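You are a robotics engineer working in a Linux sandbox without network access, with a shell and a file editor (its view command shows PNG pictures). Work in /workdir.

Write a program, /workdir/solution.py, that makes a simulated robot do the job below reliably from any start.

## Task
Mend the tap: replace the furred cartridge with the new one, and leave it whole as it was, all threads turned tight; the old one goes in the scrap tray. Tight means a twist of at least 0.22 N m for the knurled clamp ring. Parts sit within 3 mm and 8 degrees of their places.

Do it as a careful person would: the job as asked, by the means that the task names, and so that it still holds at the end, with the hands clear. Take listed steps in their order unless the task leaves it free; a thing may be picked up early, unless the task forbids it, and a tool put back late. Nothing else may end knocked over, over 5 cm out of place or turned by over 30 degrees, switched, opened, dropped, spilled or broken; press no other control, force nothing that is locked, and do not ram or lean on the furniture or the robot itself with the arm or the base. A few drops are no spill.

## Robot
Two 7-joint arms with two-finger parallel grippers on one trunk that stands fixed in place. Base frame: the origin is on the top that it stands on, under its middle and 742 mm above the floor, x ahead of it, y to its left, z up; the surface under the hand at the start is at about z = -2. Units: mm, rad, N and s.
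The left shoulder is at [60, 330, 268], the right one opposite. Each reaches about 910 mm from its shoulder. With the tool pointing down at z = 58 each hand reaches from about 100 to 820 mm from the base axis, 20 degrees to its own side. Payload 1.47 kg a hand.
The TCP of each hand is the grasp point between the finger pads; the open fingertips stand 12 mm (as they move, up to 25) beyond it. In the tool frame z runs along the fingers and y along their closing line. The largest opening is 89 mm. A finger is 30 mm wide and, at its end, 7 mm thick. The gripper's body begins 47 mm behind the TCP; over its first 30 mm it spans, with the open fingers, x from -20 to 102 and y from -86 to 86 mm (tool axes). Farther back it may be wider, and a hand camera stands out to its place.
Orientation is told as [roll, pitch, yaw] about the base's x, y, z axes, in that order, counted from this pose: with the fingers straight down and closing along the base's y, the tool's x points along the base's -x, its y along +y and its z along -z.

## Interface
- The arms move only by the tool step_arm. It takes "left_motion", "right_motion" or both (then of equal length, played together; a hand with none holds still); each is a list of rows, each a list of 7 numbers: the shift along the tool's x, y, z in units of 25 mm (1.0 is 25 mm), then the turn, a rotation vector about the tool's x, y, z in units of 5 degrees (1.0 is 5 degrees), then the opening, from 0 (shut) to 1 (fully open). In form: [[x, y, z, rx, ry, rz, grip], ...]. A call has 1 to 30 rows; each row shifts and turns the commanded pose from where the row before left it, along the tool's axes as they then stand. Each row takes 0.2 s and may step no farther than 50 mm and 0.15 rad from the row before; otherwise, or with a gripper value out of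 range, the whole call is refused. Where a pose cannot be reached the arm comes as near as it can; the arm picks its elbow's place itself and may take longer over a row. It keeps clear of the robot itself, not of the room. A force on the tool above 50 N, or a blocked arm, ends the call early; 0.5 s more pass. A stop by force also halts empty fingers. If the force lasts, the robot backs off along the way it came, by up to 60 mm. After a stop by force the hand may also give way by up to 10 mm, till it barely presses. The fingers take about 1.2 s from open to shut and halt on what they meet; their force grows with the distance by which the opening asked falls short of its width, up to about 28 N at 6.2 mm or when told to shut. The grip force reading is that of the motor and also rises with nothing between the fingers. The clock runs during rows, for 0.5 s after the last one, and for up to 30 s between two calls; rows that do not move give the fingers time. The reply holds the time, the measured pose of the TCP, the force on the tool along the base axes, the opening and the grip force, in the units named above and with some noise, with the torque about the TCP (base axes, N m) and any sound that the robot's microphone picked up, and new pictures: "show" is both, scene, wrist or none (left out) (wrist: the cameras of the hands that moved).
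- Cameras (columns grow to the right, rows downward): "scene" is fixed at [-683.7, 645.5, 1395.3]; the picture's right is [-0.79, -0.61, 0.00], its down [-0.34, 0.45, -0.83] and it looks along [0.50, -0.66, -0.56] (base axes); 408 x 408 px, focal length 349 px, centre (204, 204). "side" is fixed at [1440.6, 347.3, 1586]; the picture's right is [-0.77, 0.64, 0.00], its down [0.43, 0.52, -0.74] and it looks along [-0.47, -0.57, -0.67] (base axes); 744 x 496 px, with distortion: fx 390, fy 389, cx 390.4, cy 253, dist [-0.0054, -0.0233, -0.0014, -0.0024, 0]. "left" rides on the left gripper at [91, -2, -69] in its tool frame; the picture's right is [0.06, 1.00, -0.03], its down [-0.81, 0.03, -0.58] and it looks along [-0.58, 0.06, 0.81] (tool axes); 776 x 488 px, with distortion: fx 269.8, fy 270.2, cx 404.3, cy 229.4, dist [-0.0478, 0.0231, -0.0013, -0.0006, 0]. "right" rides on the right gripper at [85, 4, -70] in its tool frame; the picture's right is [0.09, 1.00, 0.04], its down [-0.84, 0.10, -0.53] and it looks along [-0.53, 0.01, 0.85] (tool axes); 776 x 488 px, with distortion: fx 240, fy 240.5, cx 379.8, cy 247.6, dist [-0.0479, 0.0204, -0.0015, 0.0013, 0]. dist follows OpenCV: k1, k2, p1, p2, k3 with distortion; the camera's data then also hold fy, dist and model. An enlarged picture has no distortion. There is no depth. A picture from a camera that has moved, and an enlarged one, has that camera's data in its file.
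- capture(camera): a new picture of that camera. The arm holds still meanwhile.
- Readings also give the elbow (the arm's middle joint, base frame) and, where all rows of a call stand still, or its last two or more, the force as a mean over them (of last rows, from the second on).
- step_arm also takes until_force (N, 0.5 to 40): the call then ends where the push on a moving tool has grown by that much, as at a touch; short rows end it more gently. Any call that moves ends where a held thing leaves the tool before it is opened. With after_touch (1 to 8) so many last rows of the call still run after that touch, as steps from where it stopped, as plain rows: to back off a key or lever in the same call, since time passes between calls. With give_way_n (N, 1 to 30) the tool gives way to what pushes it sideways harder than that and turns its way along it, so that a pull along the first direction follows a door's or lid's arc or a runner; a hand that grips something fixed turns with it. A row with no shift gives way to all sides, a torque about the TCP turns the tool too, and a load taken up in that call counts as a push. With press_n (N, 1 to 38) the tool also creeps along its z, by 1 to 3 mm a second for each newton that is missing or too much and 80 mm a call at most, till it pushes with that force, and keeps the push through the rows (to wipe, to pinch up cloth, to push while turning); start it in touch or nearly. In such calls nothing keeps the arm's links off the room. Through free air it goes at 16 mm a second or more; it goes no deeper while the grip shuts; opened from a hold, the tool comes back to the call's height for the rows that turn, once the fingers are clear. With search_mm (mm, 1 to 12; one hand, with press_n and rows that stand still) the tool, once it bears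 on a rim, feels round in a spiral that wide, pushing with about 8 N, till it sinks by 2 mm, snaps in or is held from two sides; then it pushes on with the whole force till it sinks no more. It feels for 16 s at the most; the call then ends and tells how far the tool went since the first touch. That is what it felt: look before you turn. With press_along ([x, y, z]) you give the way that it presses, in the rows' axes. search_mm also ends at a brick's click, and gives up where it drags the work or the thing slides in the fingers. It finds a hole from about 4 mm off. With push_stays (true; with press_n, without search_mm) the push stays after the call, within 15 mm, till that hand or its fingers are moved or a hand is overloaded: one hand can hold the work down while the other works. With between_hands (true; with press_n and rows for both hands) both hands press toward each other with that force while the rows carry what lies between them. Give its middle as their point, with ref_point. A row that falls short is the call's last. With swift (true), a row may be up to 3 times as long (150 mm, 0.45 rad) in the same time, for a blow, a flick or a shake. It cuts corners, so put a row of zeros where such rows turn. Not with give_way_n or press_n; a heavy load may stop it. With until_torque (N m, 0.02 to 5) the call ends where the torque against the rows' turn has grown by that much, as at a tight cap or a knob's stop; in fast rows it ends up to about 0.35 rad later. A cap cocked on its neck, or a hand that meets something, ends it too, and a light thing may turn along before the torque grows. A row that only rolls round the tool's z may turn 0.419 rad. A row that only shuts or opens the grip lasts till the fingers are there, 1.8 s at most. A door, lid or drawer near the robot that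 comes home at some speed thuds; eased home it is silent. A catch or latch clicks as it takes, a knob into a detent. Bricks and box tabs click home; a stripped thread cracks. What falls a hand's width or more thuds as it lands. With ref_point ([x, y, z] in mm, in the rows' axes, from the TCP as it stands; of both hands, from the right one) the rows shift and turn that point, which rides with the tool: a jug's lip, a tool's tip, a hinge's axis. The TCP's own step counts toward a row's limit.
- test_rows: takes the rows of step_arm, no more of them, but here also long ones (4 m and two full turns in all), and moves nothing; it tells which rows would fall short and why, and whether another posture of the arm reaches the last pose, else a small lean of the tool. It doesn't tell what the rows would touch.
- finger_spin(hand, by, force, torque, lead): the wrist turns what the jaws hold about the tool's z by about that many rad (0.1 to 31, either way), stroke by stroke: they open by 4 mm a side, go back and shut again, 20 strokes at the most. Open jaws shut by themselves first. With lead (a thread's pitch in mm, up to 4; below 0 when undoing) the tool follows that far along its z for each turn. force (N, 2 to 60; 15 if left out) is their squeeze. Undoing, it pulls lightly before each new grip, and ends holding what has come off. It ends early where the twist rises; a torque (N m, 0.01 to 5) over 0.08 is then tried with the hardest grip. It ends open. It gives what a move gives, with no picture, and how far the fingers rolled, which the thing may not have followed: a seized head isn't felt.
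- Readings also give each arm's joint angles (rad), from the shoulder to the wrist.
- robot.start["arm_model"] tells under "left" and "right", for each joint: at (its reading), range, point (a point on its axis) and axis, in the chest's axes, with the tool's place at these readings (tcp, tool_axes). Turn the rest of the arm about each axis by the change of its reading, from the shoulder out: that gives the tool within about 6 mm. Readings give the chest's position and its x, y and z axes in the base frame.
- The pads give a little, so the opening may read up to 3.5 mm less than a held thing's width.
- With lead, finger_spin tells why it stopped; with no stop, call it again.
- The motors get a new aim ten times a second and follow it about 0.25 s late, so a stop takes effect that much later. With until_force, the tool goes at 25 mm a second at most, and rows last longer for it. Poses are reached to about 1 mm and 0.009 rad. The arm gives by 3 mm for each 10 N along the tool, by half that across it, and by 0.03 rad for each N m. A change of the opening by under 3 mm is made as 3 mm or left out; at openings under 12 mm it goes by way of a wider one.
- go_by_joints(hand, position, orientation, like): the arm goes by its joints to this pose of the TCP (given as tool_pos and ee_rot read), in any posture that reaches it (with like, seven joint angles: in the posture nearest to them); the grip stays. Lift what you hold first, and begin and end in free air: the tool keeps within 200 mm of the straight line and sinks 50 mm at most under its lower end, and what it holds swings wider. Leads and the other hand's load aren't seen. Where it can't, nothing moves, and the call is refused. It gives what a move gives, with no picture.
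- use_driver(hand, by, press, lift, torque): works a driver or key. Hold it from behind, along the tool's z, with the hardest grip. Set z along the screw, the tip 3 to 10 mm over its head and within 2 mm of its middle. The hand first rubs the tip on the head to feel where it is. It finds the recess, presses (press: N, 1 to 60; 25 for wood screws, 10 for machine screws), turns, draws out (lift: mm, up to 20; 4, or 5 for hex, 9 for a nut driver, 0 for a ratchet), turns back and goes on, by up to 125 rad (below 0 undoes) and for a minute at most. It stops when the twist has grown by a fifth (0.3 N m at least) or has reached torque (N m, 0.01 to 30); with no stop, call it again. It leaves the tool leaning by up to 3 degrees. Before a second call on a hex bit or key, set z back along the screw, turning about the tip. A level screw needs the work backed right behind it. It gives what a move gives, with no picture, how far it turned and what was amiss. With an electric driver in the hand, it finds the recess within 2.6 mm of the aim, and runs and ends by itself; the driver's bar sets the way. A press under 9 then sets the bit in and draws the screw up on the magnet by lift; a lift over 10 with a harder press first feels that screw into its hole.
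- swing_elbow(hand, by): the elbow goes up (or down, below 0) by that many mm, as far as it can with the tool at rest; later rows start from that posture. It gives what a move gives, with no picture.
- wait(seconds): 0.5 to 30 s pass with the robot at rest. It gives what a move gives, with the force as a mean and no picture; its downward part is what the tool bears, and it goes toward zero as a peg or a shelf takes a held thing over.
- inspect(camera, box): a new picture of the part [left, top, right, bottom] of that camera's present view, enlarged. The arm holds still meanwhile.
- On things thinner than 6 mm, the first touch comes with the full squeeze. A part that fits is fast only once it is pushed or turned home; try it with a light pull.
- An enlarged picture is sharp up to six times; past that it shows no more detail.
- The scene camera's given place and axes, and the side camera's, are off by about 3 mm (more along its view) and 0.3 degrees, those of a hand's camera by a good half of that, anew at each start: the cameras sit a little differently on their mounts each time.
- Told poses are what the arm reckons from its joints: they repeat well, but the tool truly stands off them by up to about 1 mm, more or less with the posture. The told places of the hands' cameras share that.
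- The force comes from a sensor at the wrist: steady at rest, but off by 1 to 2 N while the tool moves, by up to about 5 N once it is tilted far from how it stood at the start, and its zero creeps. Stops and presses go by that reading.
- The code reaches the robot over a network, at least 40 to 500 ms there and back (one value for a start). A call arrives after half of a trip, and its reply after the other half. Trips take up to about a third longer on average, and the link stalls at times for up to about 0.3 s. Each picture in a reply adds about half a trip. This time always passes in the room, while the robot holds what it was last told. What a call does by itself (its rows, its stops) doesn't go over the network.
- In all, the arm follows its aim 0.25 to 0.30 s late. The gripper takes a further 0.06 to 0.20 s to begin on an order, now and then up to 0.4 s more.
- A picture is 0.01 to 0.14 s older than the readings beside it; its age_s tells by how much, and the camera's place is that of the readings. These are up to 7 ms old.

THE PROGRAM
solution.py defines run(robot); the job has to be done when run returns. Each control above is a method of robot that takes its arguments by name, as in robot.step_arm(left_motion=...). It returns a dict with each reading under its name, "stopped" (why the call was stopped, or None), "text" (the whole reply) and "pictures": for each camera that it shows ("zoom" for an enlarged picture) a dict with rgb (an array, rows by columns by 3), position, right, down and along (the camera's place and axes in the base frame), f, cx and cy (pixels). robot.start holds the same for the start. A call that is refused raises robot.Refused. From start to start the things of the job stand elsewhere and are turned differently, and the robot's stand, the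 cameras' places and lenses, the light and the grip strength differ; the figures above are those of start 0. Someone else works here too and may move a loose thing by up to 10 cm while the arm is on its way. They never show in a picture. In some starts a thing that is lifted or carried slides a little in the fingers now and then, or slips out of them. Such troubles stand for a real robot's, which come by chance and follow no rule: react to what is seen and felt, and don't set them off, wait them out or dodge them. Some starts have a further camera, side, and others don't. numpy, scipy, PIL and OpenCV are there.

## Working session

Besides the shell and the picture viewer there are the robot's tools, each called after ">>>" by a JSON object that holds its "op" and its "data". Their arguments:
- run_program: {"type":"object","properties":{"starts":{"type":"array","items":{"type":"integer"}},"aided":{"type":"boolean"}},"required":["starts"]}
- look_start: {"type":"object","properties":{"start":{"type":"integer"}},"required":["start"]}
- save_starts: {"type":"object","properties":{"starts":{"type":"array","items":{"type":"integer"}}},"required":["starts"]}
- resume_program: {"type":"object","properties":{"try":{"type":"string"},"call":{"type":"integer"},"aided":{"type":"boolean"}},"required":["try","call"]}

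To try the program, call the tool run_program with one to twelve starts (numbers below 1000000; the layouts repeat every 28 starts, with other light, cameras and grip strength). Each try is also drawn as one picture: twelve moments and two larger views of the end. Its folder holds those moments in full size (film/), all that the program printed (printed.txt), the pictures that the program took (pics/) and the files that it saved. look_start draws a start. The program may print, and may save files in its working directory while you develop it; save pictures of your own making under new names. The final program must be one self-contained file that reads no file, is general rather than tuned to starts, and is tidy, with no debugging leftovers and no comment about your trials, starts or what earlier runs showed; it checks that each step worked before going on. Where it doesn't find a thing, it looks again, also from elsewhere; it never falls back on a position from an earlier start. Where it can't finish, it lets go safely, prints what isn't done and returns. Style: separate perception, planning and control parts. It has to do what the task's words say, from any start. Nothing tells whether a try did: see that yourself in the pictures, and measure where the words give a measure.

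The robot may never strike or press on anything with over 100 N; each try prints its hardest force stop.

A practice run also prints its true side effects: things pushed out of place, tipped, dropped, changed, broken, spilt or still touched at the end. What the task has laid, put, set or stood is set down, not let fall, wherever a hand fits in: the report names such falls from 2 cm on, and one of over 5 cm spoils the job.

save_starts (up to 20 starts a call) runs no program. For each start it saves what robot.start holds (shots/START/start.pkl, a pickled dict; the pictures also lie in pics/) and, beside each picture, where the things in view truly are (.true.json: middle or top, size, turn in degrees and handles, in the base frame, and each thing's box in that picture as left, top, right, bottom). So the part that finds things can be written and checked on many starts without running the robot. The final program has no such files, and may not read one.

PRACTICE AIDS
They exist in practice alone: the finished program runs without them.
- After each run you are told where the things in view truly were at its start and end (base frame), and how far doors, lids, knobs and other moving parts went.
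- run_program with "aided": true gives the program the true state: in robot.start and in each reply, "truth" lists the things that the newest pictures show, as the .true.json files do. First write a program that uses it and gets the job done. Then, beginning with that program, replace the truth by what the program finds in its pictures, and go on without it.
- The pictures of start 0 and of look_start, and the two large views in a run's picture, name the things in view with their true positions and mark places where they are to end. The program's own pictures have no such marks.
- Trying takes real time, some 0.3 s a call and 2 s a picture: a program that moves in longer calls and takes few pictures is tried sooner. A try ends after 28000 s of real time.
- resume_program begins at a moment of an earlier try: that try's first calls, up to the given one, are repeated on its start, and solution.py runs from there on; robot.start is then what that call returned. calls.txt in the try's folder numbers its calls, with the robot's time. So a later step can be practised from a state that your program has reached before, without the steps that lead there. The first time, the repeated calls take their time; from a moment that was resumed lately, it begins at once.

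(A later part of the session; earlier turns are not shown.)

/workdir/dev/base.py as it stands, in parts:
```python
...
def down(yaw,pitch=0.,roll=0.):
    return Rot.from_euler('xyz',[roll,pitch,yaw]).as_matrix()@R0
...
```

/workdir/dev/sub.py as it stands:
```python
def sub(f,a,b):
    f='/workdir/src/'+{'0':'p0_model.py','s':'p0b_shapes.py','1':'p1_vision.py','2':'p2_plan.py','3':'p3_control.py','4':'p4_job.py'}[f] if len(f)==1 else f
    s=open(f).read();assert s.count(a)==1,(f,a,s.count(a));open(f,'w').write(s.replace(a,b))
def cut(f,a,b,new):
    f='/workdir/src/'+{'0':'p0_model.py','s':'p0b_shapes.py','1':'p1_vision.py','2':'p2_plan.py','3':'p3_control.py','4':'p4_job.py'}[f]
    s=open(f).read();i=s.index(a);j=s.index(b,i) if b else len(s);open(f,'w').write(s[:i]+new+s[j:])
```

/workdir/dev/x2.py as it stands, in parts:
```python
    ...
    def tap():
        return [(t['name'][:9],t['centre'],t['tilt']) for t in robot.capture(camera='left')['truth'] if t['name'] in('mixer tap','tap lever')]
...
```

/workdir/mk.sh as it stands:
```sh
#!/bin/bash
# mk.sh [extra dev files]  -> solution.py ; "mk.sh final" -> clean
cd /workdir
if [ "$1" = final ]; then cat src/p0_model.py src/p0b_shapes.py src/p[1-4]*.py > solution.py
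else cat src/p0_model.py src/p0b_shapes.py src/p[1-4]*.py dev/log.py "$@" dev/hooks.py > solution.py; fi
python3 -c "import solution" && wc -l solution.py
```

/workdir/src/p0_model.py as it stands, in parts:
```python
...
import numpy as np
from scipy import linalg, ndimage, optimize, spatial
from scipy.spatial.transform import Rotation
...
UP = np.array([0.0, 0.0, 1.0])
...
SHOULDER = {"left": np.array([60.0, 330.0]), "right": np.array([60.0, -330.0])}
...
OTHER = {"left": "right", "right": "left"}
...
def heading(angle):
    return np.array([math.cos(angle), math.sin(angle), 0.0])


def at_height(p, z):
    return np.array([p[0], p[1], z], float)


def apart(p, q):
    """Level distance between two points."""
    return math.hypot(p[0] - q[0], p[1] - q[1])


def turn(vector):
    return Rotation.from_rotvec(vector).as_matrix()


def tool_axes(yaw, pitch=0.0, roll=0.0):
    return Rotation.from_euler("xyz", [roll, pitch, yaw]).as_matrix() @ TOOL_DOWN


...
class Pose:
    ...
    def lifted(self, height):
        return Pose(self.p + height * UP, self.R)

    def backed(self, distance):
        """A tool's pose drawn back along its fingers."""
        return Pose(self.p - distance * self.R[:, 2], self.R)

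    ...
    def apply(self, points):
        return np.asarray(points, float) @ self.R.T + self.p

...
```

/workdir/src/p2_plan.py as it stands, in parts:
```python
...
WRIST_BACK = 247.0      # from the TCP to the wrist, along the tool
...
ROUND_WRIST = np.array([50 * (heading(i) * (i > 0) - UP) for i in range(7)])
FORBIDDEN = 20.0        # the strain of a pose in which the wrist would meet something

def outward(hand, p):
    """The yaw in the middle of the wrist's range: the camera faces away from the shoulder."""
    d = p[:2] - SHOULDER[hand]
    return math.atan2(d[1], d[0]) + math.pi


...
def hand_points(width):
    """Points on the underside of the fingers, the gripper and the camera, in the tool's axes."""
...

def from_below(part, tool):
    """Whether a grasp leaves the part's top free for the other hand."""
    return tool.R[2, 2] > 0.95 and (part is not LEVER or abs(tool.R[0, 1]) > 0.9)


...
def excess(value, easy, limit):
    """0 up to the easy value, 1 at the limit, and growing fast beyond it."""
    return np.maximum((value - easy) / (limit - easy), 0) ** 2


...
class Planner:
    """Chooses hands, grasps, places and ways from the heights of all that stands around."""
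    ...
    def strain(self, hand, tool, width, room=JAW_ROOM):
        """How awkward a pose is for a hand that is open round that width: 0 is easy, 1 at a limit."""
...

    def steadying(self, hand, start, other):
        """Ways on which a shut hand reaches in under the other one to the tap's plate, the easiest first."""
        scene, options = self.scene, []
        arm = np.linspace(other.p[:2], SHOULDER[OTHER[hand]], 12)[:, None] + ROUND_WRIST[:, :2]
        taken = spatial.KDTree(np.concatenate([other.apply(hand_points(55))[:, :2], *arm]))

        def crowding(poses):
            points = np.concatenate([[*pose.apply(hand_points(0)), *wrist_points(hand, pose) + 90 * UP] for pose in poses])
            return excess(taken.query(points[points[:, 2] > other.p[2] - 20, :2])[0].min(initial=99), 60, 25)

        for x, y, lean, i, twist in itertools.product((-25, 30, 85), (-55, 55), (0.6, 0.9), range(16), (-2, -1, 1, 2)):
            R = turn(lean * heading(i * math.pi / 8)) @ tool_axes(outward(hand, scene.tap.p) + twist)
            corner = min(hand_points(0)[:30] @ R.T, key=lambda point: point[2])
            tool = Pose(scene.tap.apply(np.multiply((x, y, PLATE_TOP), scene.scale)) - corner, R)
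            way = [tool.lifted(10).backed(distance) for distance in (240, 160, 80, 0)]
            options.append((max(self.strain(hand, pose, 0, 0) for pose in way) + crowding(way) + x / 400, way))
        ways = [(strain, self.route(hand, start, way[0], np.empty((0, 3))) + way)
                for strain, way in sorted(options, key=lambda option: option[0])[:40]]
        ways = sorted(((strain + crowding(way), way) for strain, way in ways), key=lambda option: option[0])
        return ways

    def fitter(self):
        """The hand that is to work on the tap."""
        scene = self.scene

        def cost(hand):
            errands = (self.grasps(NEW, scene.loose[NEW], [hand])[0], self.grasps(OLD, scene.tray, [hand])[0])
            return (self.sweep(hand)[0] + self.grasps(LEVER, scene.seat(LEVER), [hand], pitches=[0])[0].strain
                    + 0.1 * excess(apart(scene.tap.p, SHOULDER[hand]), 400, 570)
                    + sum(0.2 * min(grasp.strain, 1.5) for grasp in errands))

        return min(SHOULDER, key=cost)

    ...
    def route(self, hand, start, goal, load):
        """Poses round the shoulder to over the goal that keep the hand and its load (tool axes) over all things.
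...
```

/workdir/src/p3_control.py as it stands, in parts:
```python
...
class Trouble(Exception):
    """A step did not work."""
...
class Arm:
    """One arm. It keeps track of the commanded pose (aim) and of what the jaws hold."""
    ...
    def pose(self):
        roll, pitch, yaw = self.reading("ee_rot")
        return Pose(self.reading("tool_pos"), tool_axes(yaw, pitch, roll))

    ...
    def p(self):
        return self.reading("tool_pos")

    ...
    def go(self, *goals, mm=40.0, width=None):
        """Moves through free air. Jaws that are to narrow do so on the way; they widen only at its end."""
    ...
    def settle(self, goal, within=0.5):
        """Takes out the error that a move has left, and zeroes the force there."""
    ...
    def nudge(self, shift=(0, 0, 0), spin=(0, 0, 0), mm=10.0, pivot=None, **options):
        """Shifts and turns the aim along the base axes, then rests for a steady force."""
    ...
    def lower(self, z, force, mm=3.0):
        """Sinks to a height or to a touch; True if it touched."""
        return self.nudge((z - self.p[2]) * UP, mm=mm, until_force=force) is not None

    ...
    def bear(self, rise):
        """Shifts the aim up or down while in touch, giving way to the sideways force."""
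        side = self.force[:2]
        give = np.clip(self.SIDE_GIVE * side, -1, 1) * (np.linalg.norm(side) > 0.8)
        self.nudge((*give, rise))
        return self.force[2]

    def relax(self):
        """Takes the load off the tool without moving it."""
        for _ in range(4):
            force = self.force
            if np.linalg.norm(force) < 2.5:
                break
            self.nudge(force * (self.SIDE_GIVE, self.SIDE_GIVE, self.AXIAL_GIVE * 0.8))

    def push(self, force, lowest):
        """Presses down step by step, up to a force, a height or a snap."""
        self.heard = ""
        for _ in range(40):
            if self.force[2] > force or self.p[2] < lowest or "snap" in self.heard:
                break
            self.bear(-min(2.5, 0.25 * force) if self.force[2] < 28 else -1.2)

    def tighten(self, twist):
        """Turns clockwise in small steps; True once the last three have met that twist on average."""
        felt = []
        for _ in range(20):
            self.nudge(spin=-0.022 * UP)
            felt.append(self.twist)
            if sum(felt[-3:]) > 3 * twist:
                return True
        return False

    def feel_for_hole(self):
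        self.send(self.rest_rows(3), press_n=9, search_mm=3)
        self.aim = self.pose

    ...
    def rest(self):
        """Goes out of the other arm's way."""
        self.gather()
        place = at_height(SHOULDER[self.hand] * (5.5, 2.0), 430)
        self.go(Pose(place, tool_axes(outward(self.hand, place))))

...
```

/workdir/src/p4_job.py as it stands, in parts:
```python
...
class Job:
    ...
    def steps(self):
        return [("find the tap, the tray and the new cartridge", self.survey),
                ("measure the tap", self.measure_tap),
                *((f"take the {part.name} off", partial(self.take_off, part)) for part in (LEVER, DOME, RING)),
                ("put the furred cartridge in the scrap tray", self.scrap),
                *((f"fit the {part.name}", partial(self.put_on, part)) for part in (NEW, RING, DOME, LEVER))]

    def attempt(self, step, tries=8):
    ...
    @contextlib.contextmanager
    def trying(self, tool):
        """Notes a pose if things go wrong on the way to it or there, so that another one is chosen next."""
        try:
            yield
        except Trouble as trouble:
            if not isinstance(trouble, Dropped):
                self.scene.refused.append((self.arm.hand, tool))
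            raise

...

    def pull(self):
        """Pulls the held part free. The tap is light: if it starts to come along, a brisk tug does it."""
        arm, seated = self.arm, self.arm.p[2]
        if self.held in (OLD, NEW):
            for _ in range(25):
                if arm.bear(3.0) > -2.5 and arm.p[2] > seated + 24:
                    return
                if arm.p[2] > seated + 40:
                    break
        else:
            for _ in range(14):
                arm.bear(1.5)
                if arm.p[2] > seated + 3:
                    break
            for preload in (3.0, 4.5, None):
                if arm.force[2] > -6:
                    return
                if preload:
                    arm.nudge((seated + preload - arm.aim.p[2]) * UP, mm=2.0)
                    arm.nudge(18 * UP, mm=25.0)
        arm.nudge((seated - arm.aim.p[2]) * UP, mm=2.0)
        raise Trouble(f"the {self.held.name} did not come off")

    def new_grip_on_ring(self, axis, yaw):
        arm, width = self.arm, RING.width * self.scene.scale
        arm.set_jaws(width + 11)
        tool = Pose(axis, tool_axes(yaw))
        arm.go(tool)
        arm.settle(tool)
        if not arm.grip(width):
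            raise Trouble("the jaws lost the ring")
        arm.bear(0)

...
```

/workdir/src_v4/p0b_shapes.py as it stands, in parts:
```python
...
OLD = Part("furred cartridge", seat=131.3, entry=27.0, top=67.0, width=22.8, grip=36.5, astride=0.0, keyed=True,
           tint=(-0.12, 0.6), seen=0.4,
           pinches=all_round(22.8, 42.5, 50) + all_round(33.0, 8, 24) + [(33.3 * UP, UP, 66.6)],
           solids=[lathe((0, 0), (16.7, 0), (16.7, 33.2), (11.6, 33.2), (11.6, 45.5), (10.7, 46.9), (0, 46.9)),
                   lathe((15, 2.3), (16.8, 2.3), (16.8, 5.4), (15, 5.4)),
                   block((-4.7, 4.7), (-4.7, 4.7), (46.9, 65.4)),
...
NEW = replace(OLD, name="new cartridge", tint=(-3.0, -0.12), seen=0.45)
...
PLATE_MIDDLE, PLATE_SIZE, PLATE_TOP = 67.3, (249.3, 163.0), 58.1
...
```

```bash
cd /workdir && python3 - <<'E'
import sys;sys.path.insert(0,'dev')
from sub import *
cut('2','    def steadying(self','    def fitter(self):','''    def steadying(self, hand, start, other):
        """Ways, with their strains, on which a shut hand reaches in under the other one to the tap's plate."""
        scene, options = self.scene, []

        def crowding(way):
            return excess(min(gap_between(hand, pose, other) for pose in way), 40, 10)

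        for x, y, lean, i, twist in itertools.product((-25, 30, 85, 125), (-55, 55), (0.5, 0.75, 1.0), range(16),
                                                      range(-2, 3)):
            R = turn(lean * heading(i * math.pi / 8)) @ tool_axes(outward(hand, scene.tap.p) + twist)
            corner = min(hand_points(0)[:30] @ R.T, key=lambda point: point[2])
            tool = Pose(scene.tap.apply(np.multiply((x, y, PLATE_TOP), scene.scale)) - corner, R)
            way = [tool.lifted(12).backed(distance) for distance in (240, 160, 80, 0)]
            options.append((max(self.strain(hand, pose, 0, 0) for pose in way) + excess(x, 50, 170), way))
        options.sort(key=lambda option: option[0] + crowding(option[1]))
        ways = [(strain, self.route(hand, start, way[0], np.empty((0, 3))) + way) for strain, way in options[:60]]
        return sorted(((strain + crowding(way), way) for strain, way in ways), key=lambda option: option[0])

''')
sub('0','linalg, ndimage, optimize, spatial','linalg, ndimage, optimize')
sub('2','''def from_below(''','''def gap_between(hand, tool, other_tool):
    """The gap between the two hands with their forearms, each taken as a chain of balls."""
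    def balls(hand, tool):
        forearm = np.linspace(tool.backed(WRIST_BACK).p, at_height(SHOULDER[hand], 520), 7)
        return np.r_[np.c_[tool.apply(HAND_BALLS[:, :3]), HAND_BALLS[:, 3]], np.c_[forearm, np.full(7, 60)]]

    a, b = balls(hand, tool)[:, None], balls(OTHER[hand], other_tool)
    return (np.linalg.norm((a - b)[..., :3], axis=-1) - (a + b)[..., 3]).min()


def from_below(''')
sub('2','FORBIDDEN = 20.0 ','''HAND_BALLS = np.array([(0, 0, 0, 35), (0, -35, -40, 35), (0, 35, -40, 35), (0, 0, -95, 62), (85, 0, -80, 45),
                       (0, 0, -170, 52)])
FORBIDDEN = 20.0 ''')
E
cd dev; python3 t25.py | sort -n
```

```text
0 l [ 268. -163.] -98 0.48 at [86. 70.] back [ 388. -409.  270.] 0.79 at [127.  70.] back [ 383. -449.  270.] 2.1s
1 l [ 314. -183.] -84 0.96 at [141. -63.] back [ 204. -482.  277.] 0.96 at [141. -63.] back [ 204. -482.  277.] 2.1s
2 l [249. -31.] -59 0.76 at [122.  67.] back [ 451. -183.  302.] 1.01 at [122.  67.] back [ 451. -183.  302.] 2.2s
3 l [195. -39.] -96 0.59 at [78. 66.] back [ 368. -240.  266.] 0.60 at [82. 71.] back [ 400. -271.  218.] 2.1s
4 l [ 346. -160.] -126 0.54 at [84. 54.] back [ 422. -341.  304.] 0.64 at [87. 64.] back [ 347. -433.  269.] 2.1s
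5 l [259. 300.] 83 0.64 at [-22. -68.] back [440. 153. 271.] 1.25 at [-35. -64.] back [396.  70. 226.] 2.2s
6 l [188. 148.] 22 0.62 at [ 69. -64.] back [339. -36. 259.] 0.80 at [ 87. -65.] back [370. -67. 216.] 2.3s
7 r [ 198. -175.] -4 0.48 at [80. 72.] back [345.  43. 270.] 0.76 at [94. 69.] back [374.  74. 228.] 2.2s
8 l [ 384. -132.] -154 0.47 at [80. 70.] back [ 405. -381.  271.] 0.58 at [91. 58.] back [ 284. -330.  311.] 2.2s
9 l [ 389. -126.] -87 0.58 at [ 87. -71.] back [ 278. -322.  306.] 0.62 at [ 87. -71.] back [ 278. -322.  306.] 2.1s
10 r [  95. -154.] -2 0.62 at [102.  59.] back [261.  53. 270.] 0.62 at [102.  59.] back [261.  53. 270.] 2.1s
11 r [ 351. -263.] -120 0.55 at [-28. -77.] back [299. -37. 266.] 0.72 at [-42. -63.] back [240.  -9. 222.] 2.2s
12 l [ 351. -142.] -59 0.63 at [ 84. -57.] back [ 282. -395.  268.] 0.64 at [ 84. -57.] back [ 282. -395.  268.] 2.1s
13 l [ 349. -157.] -130 0.52 at [87. 56.] back [ 417. -341.  305.] 0.61 at [94. 73.] back [ 344. -479.  220.] 2.1s
14 l [245. 402.] 62 0.85 at [ 25. -66.] back [392. 207. 223.] 1.52 at [ 23. -64.] back [390. 206. 223.] 2.2s
15 l [ 260. -103.] -82 0.60 at [99. 73.] back [ 408. -342.  275.] 0.71 at [99. 73.] back [ 408. -342.  275.] 2.1s
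16 l [ 291. -107.] -85 0.59 at [89. 68.] back [ 429. -341.  268.] 0.89 at [129.  68.] back [ 433. -381.  268.] 2.1s
17 l [ 302. -165.] -73 1.02 at [140. -63.] back [ 205. -504.  229.] 1.02 at [140. -63.] back [ 205. -504.  229.] 2.1s
18 r [262. 104.] 92 0.80 at [ 82. -65.] back [369. 294. 300.] 0.91 at [129. -65.] back [386. 386. 265.] 2.1s
19 r [ 250. -340.] -24 0.60 at [93. 67.] back [ 363. -152.  270.] 0.76 at [86. 67.] back [ 433. -127.  226.] 2.2s
20 l [ 257. -148.] -80 0.76 at [133.  71.] back [ 394. -373.  304.] 1.05 at [133.  71.] back [ 394. -373.  304.] 2.1s
21 r [ 234. -157.] -83 0.67 at [-40.  61.] back [432.  34. 219.] 0.86 at [29. 71.] back [450. -34. 219.] 2.3s
22 l [166. -45.] -62 0.58 at [78. 69.] back [ 369. -126.  300.] 0.59 at [88. 66.] back [ 381. -207.  266.] 2.1s
23 l [ 326. -122.] -97 0.59 at [83. 68.] back [ 428. -319.  305.] 0.86 at [130.  72.] back [ 444. -411.  268.] 2.2s
24 l [191. -76.] -95 0.59 at [81. 69.] back [ 368. -278.  266.] 0.72 at [93. 66.] back [ 326. -361.  220.] 2.1s
25 l [ 279. -149.] -73 0.85 at [89. 66.] back [ 431. -366.  261.] 1.43 at [128.  58.] back [ 372. -418.  263.] 2.1s
26 l [168. -41.] -35 0.66 at [123.  69.] back [415. -99. 297.] 0.56 at [90. 70.] back [433. -98. 260.] 2.1s
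27 r [254. 114.] 85 0.59 at [ 86. -65.] back [389. 345. 263.] 0.71 at [ 92. -67.] back [406. 386. 215.] 2.1s
```

```bash
cd /workdir && python3 - <<'E'
import re,glob
rows=[];res=[]
for f in sorted(glob.glob('/workdir/runs/0[23]*/log.txt')):
    if f.split('/')[3][:3]<'024': continue
    cur=None
    for l in open(f):
        if l.startswith('# > pull'): cur=[l.split()[3],0,0];rows.append(cur);continue
        if cur is None: continue
        if l.startswith('#'): cur=None;continue
        m=re.match(r'\d+ \S+ [lr] (\d+) \[(.*?)\].*? F \[(.*?)\]',l)
        if m:
            cur[1]=min(cur[1],float(m[3].split(',')[2]))
            if 'pop' in l and cur[0]!='furred': res.append(float(m[3].split(',')[2]))
print(sorted(round(-r[1]) for r in rows if r[0]=='furred'));print(sorted(res)[:8])
import sys;sys.path.insert(0,'dev')
from sub import *
cut('4','    def pull(self):','    def new_grip_on_ring','''    def pull(self):
        """Pulls the held part free. The tap is light: if it starts to come along, the other hand holds it down."""
        way, step = (24, 3.0) if self.held in (OLD, NEW) else (3, 1.5)
        if not self.arm.ease_off(way, step, slack=2):
            with self.tap_held_down():
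                if not self.arm.ease_off(way, step, slack=way + 5):
                    raise Trouble(f"the {self.held.name} did not come off")

    @contextlib.contextmanager
    def tap_held_down(self):
        """Has the resting hand press on the tap's plate meanwhile."""
        helper = self.arms[OTHER[self.arm.hand]]
        ways = Planner(self.scene).ways_to_plate(helper.hand, helper.pose, self.arm.pose)
        way = next(filter(helper.reaches, ways), None)
        if way is None:
            raise Trouble("the other hand can't hold the tap down")
        try:
            with self.trying(way[-1], helper):
                helper.go(*way, mm=25.0, width=0.0)
                helper.settle(way[-1], within=2)
                if not helper.lower(way[-1].p[2] - 25, 3.0):
                    raise Trouble("the tap's plate was not felt")
                helper.push(30, way[-1].p[2] - 25)
            yield
        finally:
            come = np.argmin([np.linalg.norm(pose.p - helper.p) for pose in way])
            with contextlib.suppress(Blocked):
                helper.go(*way[come::-1], mm=25.0)
            if apart(helper.p, way[0].p) > 20:
                helper.rest()

''')
sub('4','def trying(self, tool):','def trying(self, tool, arm=None):')
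sub('4','self.scene.refused.append((self.arm.hand, tool))','self.scene.refused.append(((arm or self.arm).hand, tool))')
sub('2','''    def steadying(self, hand, start, other):
        """Ways, with their strains, on which a shut hand reaches in under the other one to the tap's plate."""''','''    def ways_to_plate(self, hand, start, other):
        """Ways on which a shut hand reaches in past the other one to just over the tap's plate, the easiest first."""''')
sub('2','''        return sorted(((strain + crowding(way), way) for strain, way in ways), key=lambda option: option[0])
''','''        ways = sorted(((strain + crowding(way), way) for strain, way in ways), key=lambda option: option[0])
        return [way for strain, way in ways if strain < 2.5]
''')
cut('3','    def tighten(self','    def feel_for_hole','''    def ease_off(self, way, step, slack):
        """Pulls up step by step; True once what it holds has come that way and hangs free.

        It goes back down if it has risen by the slack and still bears a load.
        """
        seated = self.p[2]
        for _ in range(30):
            load, rise = -self.bear(step), self.p[2] - seated
            if rise > way and load < 3:
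                return True
            if load > 40 or rise > (slack if load > 13 else way + 15):
                break
        self.nudge((seated - self.aim.p[2]) * UP, mm=2.0)
        self.relax()
        return False

    def tighten(self, twist):
        """Turns clockwise in small steps; True once three in a row have met that twist on average, or any five."""
        felt = []
        for _ in range(20):
            self.nudge(spin=-0.022 * UP)
            felt.append(self.twist)
            if sum(felt[-3:]) > 3 * twist or np.greater(felt, twist).sum() >= 5:
                return True
        return False

''')
E
cat > dev/x3.py <<'E'

_ease=Arm.ease_off
Arm.ease_off=lambda self,way,step,slack: False if slack==2 else _ease(self,way,step,slack)
def dev_run(robot):
    job=Job(robot)
    try:
        for name,step in job.steps()[:4]: job.attempt(step,3)
    except Trouble as t: print('STOP',t)
E
./mk.sh dev/x3.py
```

```text
[7, 7, 8, 8, 8, 8, 8, 9, 9, 9, 9, 9, 10, 10, 10, 10, 10, 11, 11, 11, 12, 12, 12, 12, 12, 12, 12, 12, 12, 12, 12, 12, 12, 13, 13, 13, 13, 14, 14, 14, 14, 14, 14, 15, 15, 15, 16, 16, 16, 16, 16, 16, 17, 17, 17]
[-4.2, -3.1, -3.1, -3.0, -2.7, -2.3, -2.3, -2.2]
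2015 solution.py
```

>>> {"op": "run_program", "data": {"starts": [320,1,5,14,10,25], "aided": true}}

```text
start 320: the program ran to its end; ended at 270 s after 135 calls; force stops 0; side effects: none; picture: runs/040_start320/film.png
truly, at the start (base frame, mm): mixer tap middle [384.0, -198.0, 75.0], turned -59.0 degrees; new cartridge middle [127.0, 13.0, 39.0], turned 63.0 degrees; tap dome middle [350.0, -143.0, 156.0], turned -59.0 degrees; tap lever middle [370.0, -175.0, 189.0], turned -59.0 degrees; scrap tray top [35.0, 149.0, -1.0], turned -60.0 degrees; tap leaflet middle [614.0, 26.0, 128.0], turned -52.0 degrees
truly, at the end (base frame, mm): mixer tap middle [384.0, -198.0, 75.0], turned -59.0 degrees; new cartridge middle [127.0, 13.0, 39.0], turned 63.0 degrees; knurled clamp ring middle [351.0, -143.0, 152.0], turned -59.0 degrees; tap dome middle [257.0, 163.0, 9.0], turned -90.0 degrees; tap lever middle [337.0, 37.0, 12.0], turned 0.0 degrees; furred cartridge middle [349.0, -143.0, 154.0], turned -59.0 degrees; scrap tray top [35.0, 149.0, -1.0], turned -60.0 degrees; cartridge stand middle [126.0, 14.0, 4.0], turned -57.0 degrees; scrap tray middle [35.0, 149.0, 13.0], turned -60.0 degrees; tap leaflet middle [614.0, 26.0, 128.0], turned -52.0 degrees
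[135] real 303 cpu 29

start 1: the program ran to its end; ended at 282 s after 132 calls; force stops 0; side effects: none; picture: runs/040_start1/film.png
truly, at the start (base frame, mm): mixer tap middle [322.0, -257.0, 86.0], turned -84.0 degrees; new cartridge middle [197.0, 98.0, 45.0], turned -15.0 degrees; tap dome middle [314.0, -184.0, 178.0], turned -84.0 degrees; tap lever middle [319.0, -227.0, 216.0], turned -84.0 degrees; scrap tray top [211.0, 266.0, -1.0], turned -107.0 degrees
truly, at the end (base frame, mm): mixer tap middle [322.0, -257.0, 86.0], turned -84.0 degrees; new cartridge middle [197.0, 98.0, 45.0], turned -15.0 degrees; knurled clamp ring middle [314.0, -184.0, 176.0], turned -136.0 degrees; tap dome middle [404.0, 120.0, 11.0], turned -91.0 degrees; tap lever middle [384.0, -6.0, 14.0], turned 0.0 degrees; furred cartridge middle [313.0, -184.0, 178.0], turned -84.0 degrees; scrap tray top [211.0, 266.0, -1.0], turned -107.0 degrees; cartridge stand middle [197.0, 99.0, 6.0], turned -87.0 degrees; scrap tray middle [211.0, 266.0, 12.0], turned -107.0 degrees
[132] real 310 cpu 32

start 5: the program ran to its end; ended at 320 s after 145 calls; force stops 0; side effects: none; picture: runs/040_start5/film.png
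truly, at the start (base frame, mm): mixer tap middle [268.0, 369.0, 82.0], turned 83.0 degrees; new cartridge middle [250.0, 32.0, 43.0], turned -65.0 degrees; tap dome middle [259.0, 299.0, 170.0], turned 83.0 degrees; tap lever middle [264.0, 339.0, 206.0], turned 83.0 degrees; scrap tray top [198.0, -159.0, 0.0], turned 88.0 degrees
truly, at the end (base frame, mm): mixer tap middle [268.0, 369.0, 82.0], turned 83.0 degrees; new cartridge middle [250.0, 32.0, 43.0], turned -65.0 degrees; knurled clamp ring middle [259.0, 299.0, 167.0], turned 33.0 degrees; tap dome middle [297.0, 666.0, 11.0], turned 135.0 degrees; tap lever middle [398.0, 181.0, 14.0], turned 67.0 degrees; furred cartridge middle [261.0, 299.0, 169.0], turned 83.0 degrees; scrap tray top [198.0, -159.0, 0.0], turned 88.0 degrees
[145] real 370 cpu 30

start 14: the program ran to its end; ended at 342 s after 154 calls; force stops 0; side effects: none; picture: runs/040_start14/film.png
truly, at the start (base frame, mm): mixer tap middle [277.0, 461.0, 79.0], turned 62.0 degrees; new cartridge middle [219.0, 10.0, 41.0], turned 69.0 degrees; tap dome middle [244.0, 402.0, 163.0], turned 62.0 degrees; tap lever middle [263.0, 437.0, 198.0], turned 62.0 degrees; scrap tray top [197.0, -183.0, -1.0], turned 91.0 degrees; cartridge stand middle [218.0, 11.0, 5.0], turned 59.0 degrees
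truly, at the end (base frame, mm): mixer tap middle [277.0, 462.0, 79.0], turned 62.0 degrees; new cartridge middle [219.0, 10.0, 41.0], turned 69.0 degrees; knurled clamp ring middle [244.0, 402.0, 159.0], turned 62.0 degrees; tap dome middle [362.0, 79.0, 10.0], turned -88.0 degrees; tap lever middle [357.0, 221.0, 13.0], turned 23.0 degrees; furred cartridge middle [246.0, 401.0, 162.0], turned 62.0 degrees; scrap tray top [197.0, -183.0, -1.0], turned 91.0 degrees; cartridge stand middle [218.0, 11.0, 5.0], turned 59.0 degrees; scrap tray middle [197.0, -183.0, 12.0], turned 91.0 degrees
[154] real 400 cpu 29

start 10: the program ran to its end; ended at 304 s after 136 calls; force stops 0; side effects: none; picture: runs/040_start10/film.png
truly, at the start (base frame, mm): mixer tap middle [162.0, -156.0, 82.0], turned -2.0 degrees; new cartridge middle [230.0, 128.0, 45.0], turned 148.0 degrees; tap dome middle [95.0, -154.0, 166.0], turned -2.0 degrees; tap lever middle [134.0, -155.0, 201.0], turned -2.0 degrees; scrap tray top [267.0, 274.0, 4.0], turned -90.0 degrees; cartridge stand middle [229.0, 127.0, 9.0], turned -82.0 degrees
truly, at the end (base frame, mm): mixer tap middle [162.0, -156.0, 82.0], turned -2.0 degrees; new cartridge middle [230.0, 128.0, 45.0], turned 148.0 degrees; knurled clamp ring middle [95.0, -154.0, 163.0], turned -177.0 degrees; tap dome middle [404.0, -153.0, 14.0], turned -68.0 degrees; tap lever middle [348.0, -335.0, 17.0], turned 45.0 degrees; furred cartridge middle [95.0, -155.0, 165.0], turned -2.0 degrees; scrap tray top [267.0, 274.0, 4.0], turned -90.0 degrees; tap leaflet middle [665.0, -193.0, 132.0], turned -90.0 degrees; cartridge stand middle [229.0, 127.0, 9.0], turned -82.0 degrees
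[136] real 331 cpu 29

start 25: the program ran to its end; ended at 427 s after 187 calls; force stops 0; side effects: none; picture: runs/040_start25/film.png
truly, at the start (base frame, mm): mixer tap middle [298.0, -211.0, 70.0], turned -73.0 degrees; new cartridge middle [235.0, 96.0, 34.0], turned -11.0 degrees; tap dome middle [279.0, -150.0, 151.0], turned -73.0 degrees; tap lever middle [290.0, -186.0, 184.0], turned -73.0 degrees; scrap tray top [261.0, 274.0, -5.0], turned -98.0 degrees; tap leaflet middle [638.0, -264.0, 123.0], turned -92.0 degrees; cartridge stand middle [235.0, 97.0, 0.0], turned -67.0 degrees
truly, at the end (base frame, mm): mixer tap middle [298.0, -211.0, 70.0], turned -73.0 degrees; new cartridge middle [235.0, 96.0, 34.0], turned -11.0 degrees; knurled clamp ring middle [279.0, -150.0, 147.0], turned -73.0 degrees; tap dome middle [425.0, 121.0, 4.0], turned -89.0 degrees; tap lever middle [430.0, -47.0, 7.0], turned -83.0 degrees; furred cartridge middle [278.0, -150.0, 150.0], turned -73.0 degrees; scrap tray top [261.0, 274.0, -5.0], turned -98.0 degrees; cartridge stand middle [235.0, 97.0, 0.0], turned -67.0 degrees; scrap tray middle [261.0, 274.0, 8.0], turned -98.0 degrees
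[82] the part left the fingers
[110] found lever tilt 75 z 197
[141] found lever tilt 0 z 3
[187] real 465 cpu 96
```

```bash
cd /workdir && ls && cat mk.sh && wc -l src/* && cat dev/x3.py
```

```text
dev
lg.sh
lst.py
m.png
mk.sh
mont.py
pics
pics.py
pr.sh
runs
shots
solution.py
src
src_v1
src_v2
src_v3
src_v4
start0
v
#!/bin/bash
# mk.sh [extra dev files]  -> solution.py ; "mk.sh final" -> clean
cd /workdir
if [ "$1" = final ]; then cat src/p0_model.py src/p0b_shapes.py src/p[1-4]*.py > solution.py
else cat src/p0_model.py src/p0b_shapes.py src/p[1-4]*.py dev/log.py "$@" dev/hooks.py > solution.py; fi
python3 -c "import solution" && wc -l solution.py
   97 src/p0_model.py
  185 src/p0b_shapes.py
  354 src/p1_vision.py
  369 src/p2_plan.py
  310 src/p3_control.py
  603 src/p4_job.py
 1918 total

_ease=Arm.ease_off
Arm.ease_off=lambda self,way,step,slack: False if slack==2 else _ease(self,way,step,slack)
def dev_run(robot):
    job=Job(robot)
    try:
        for name,step in job.steps()[:4]: job.attempt(step,3)
    except Trouble as t: print('STOP',t)
```

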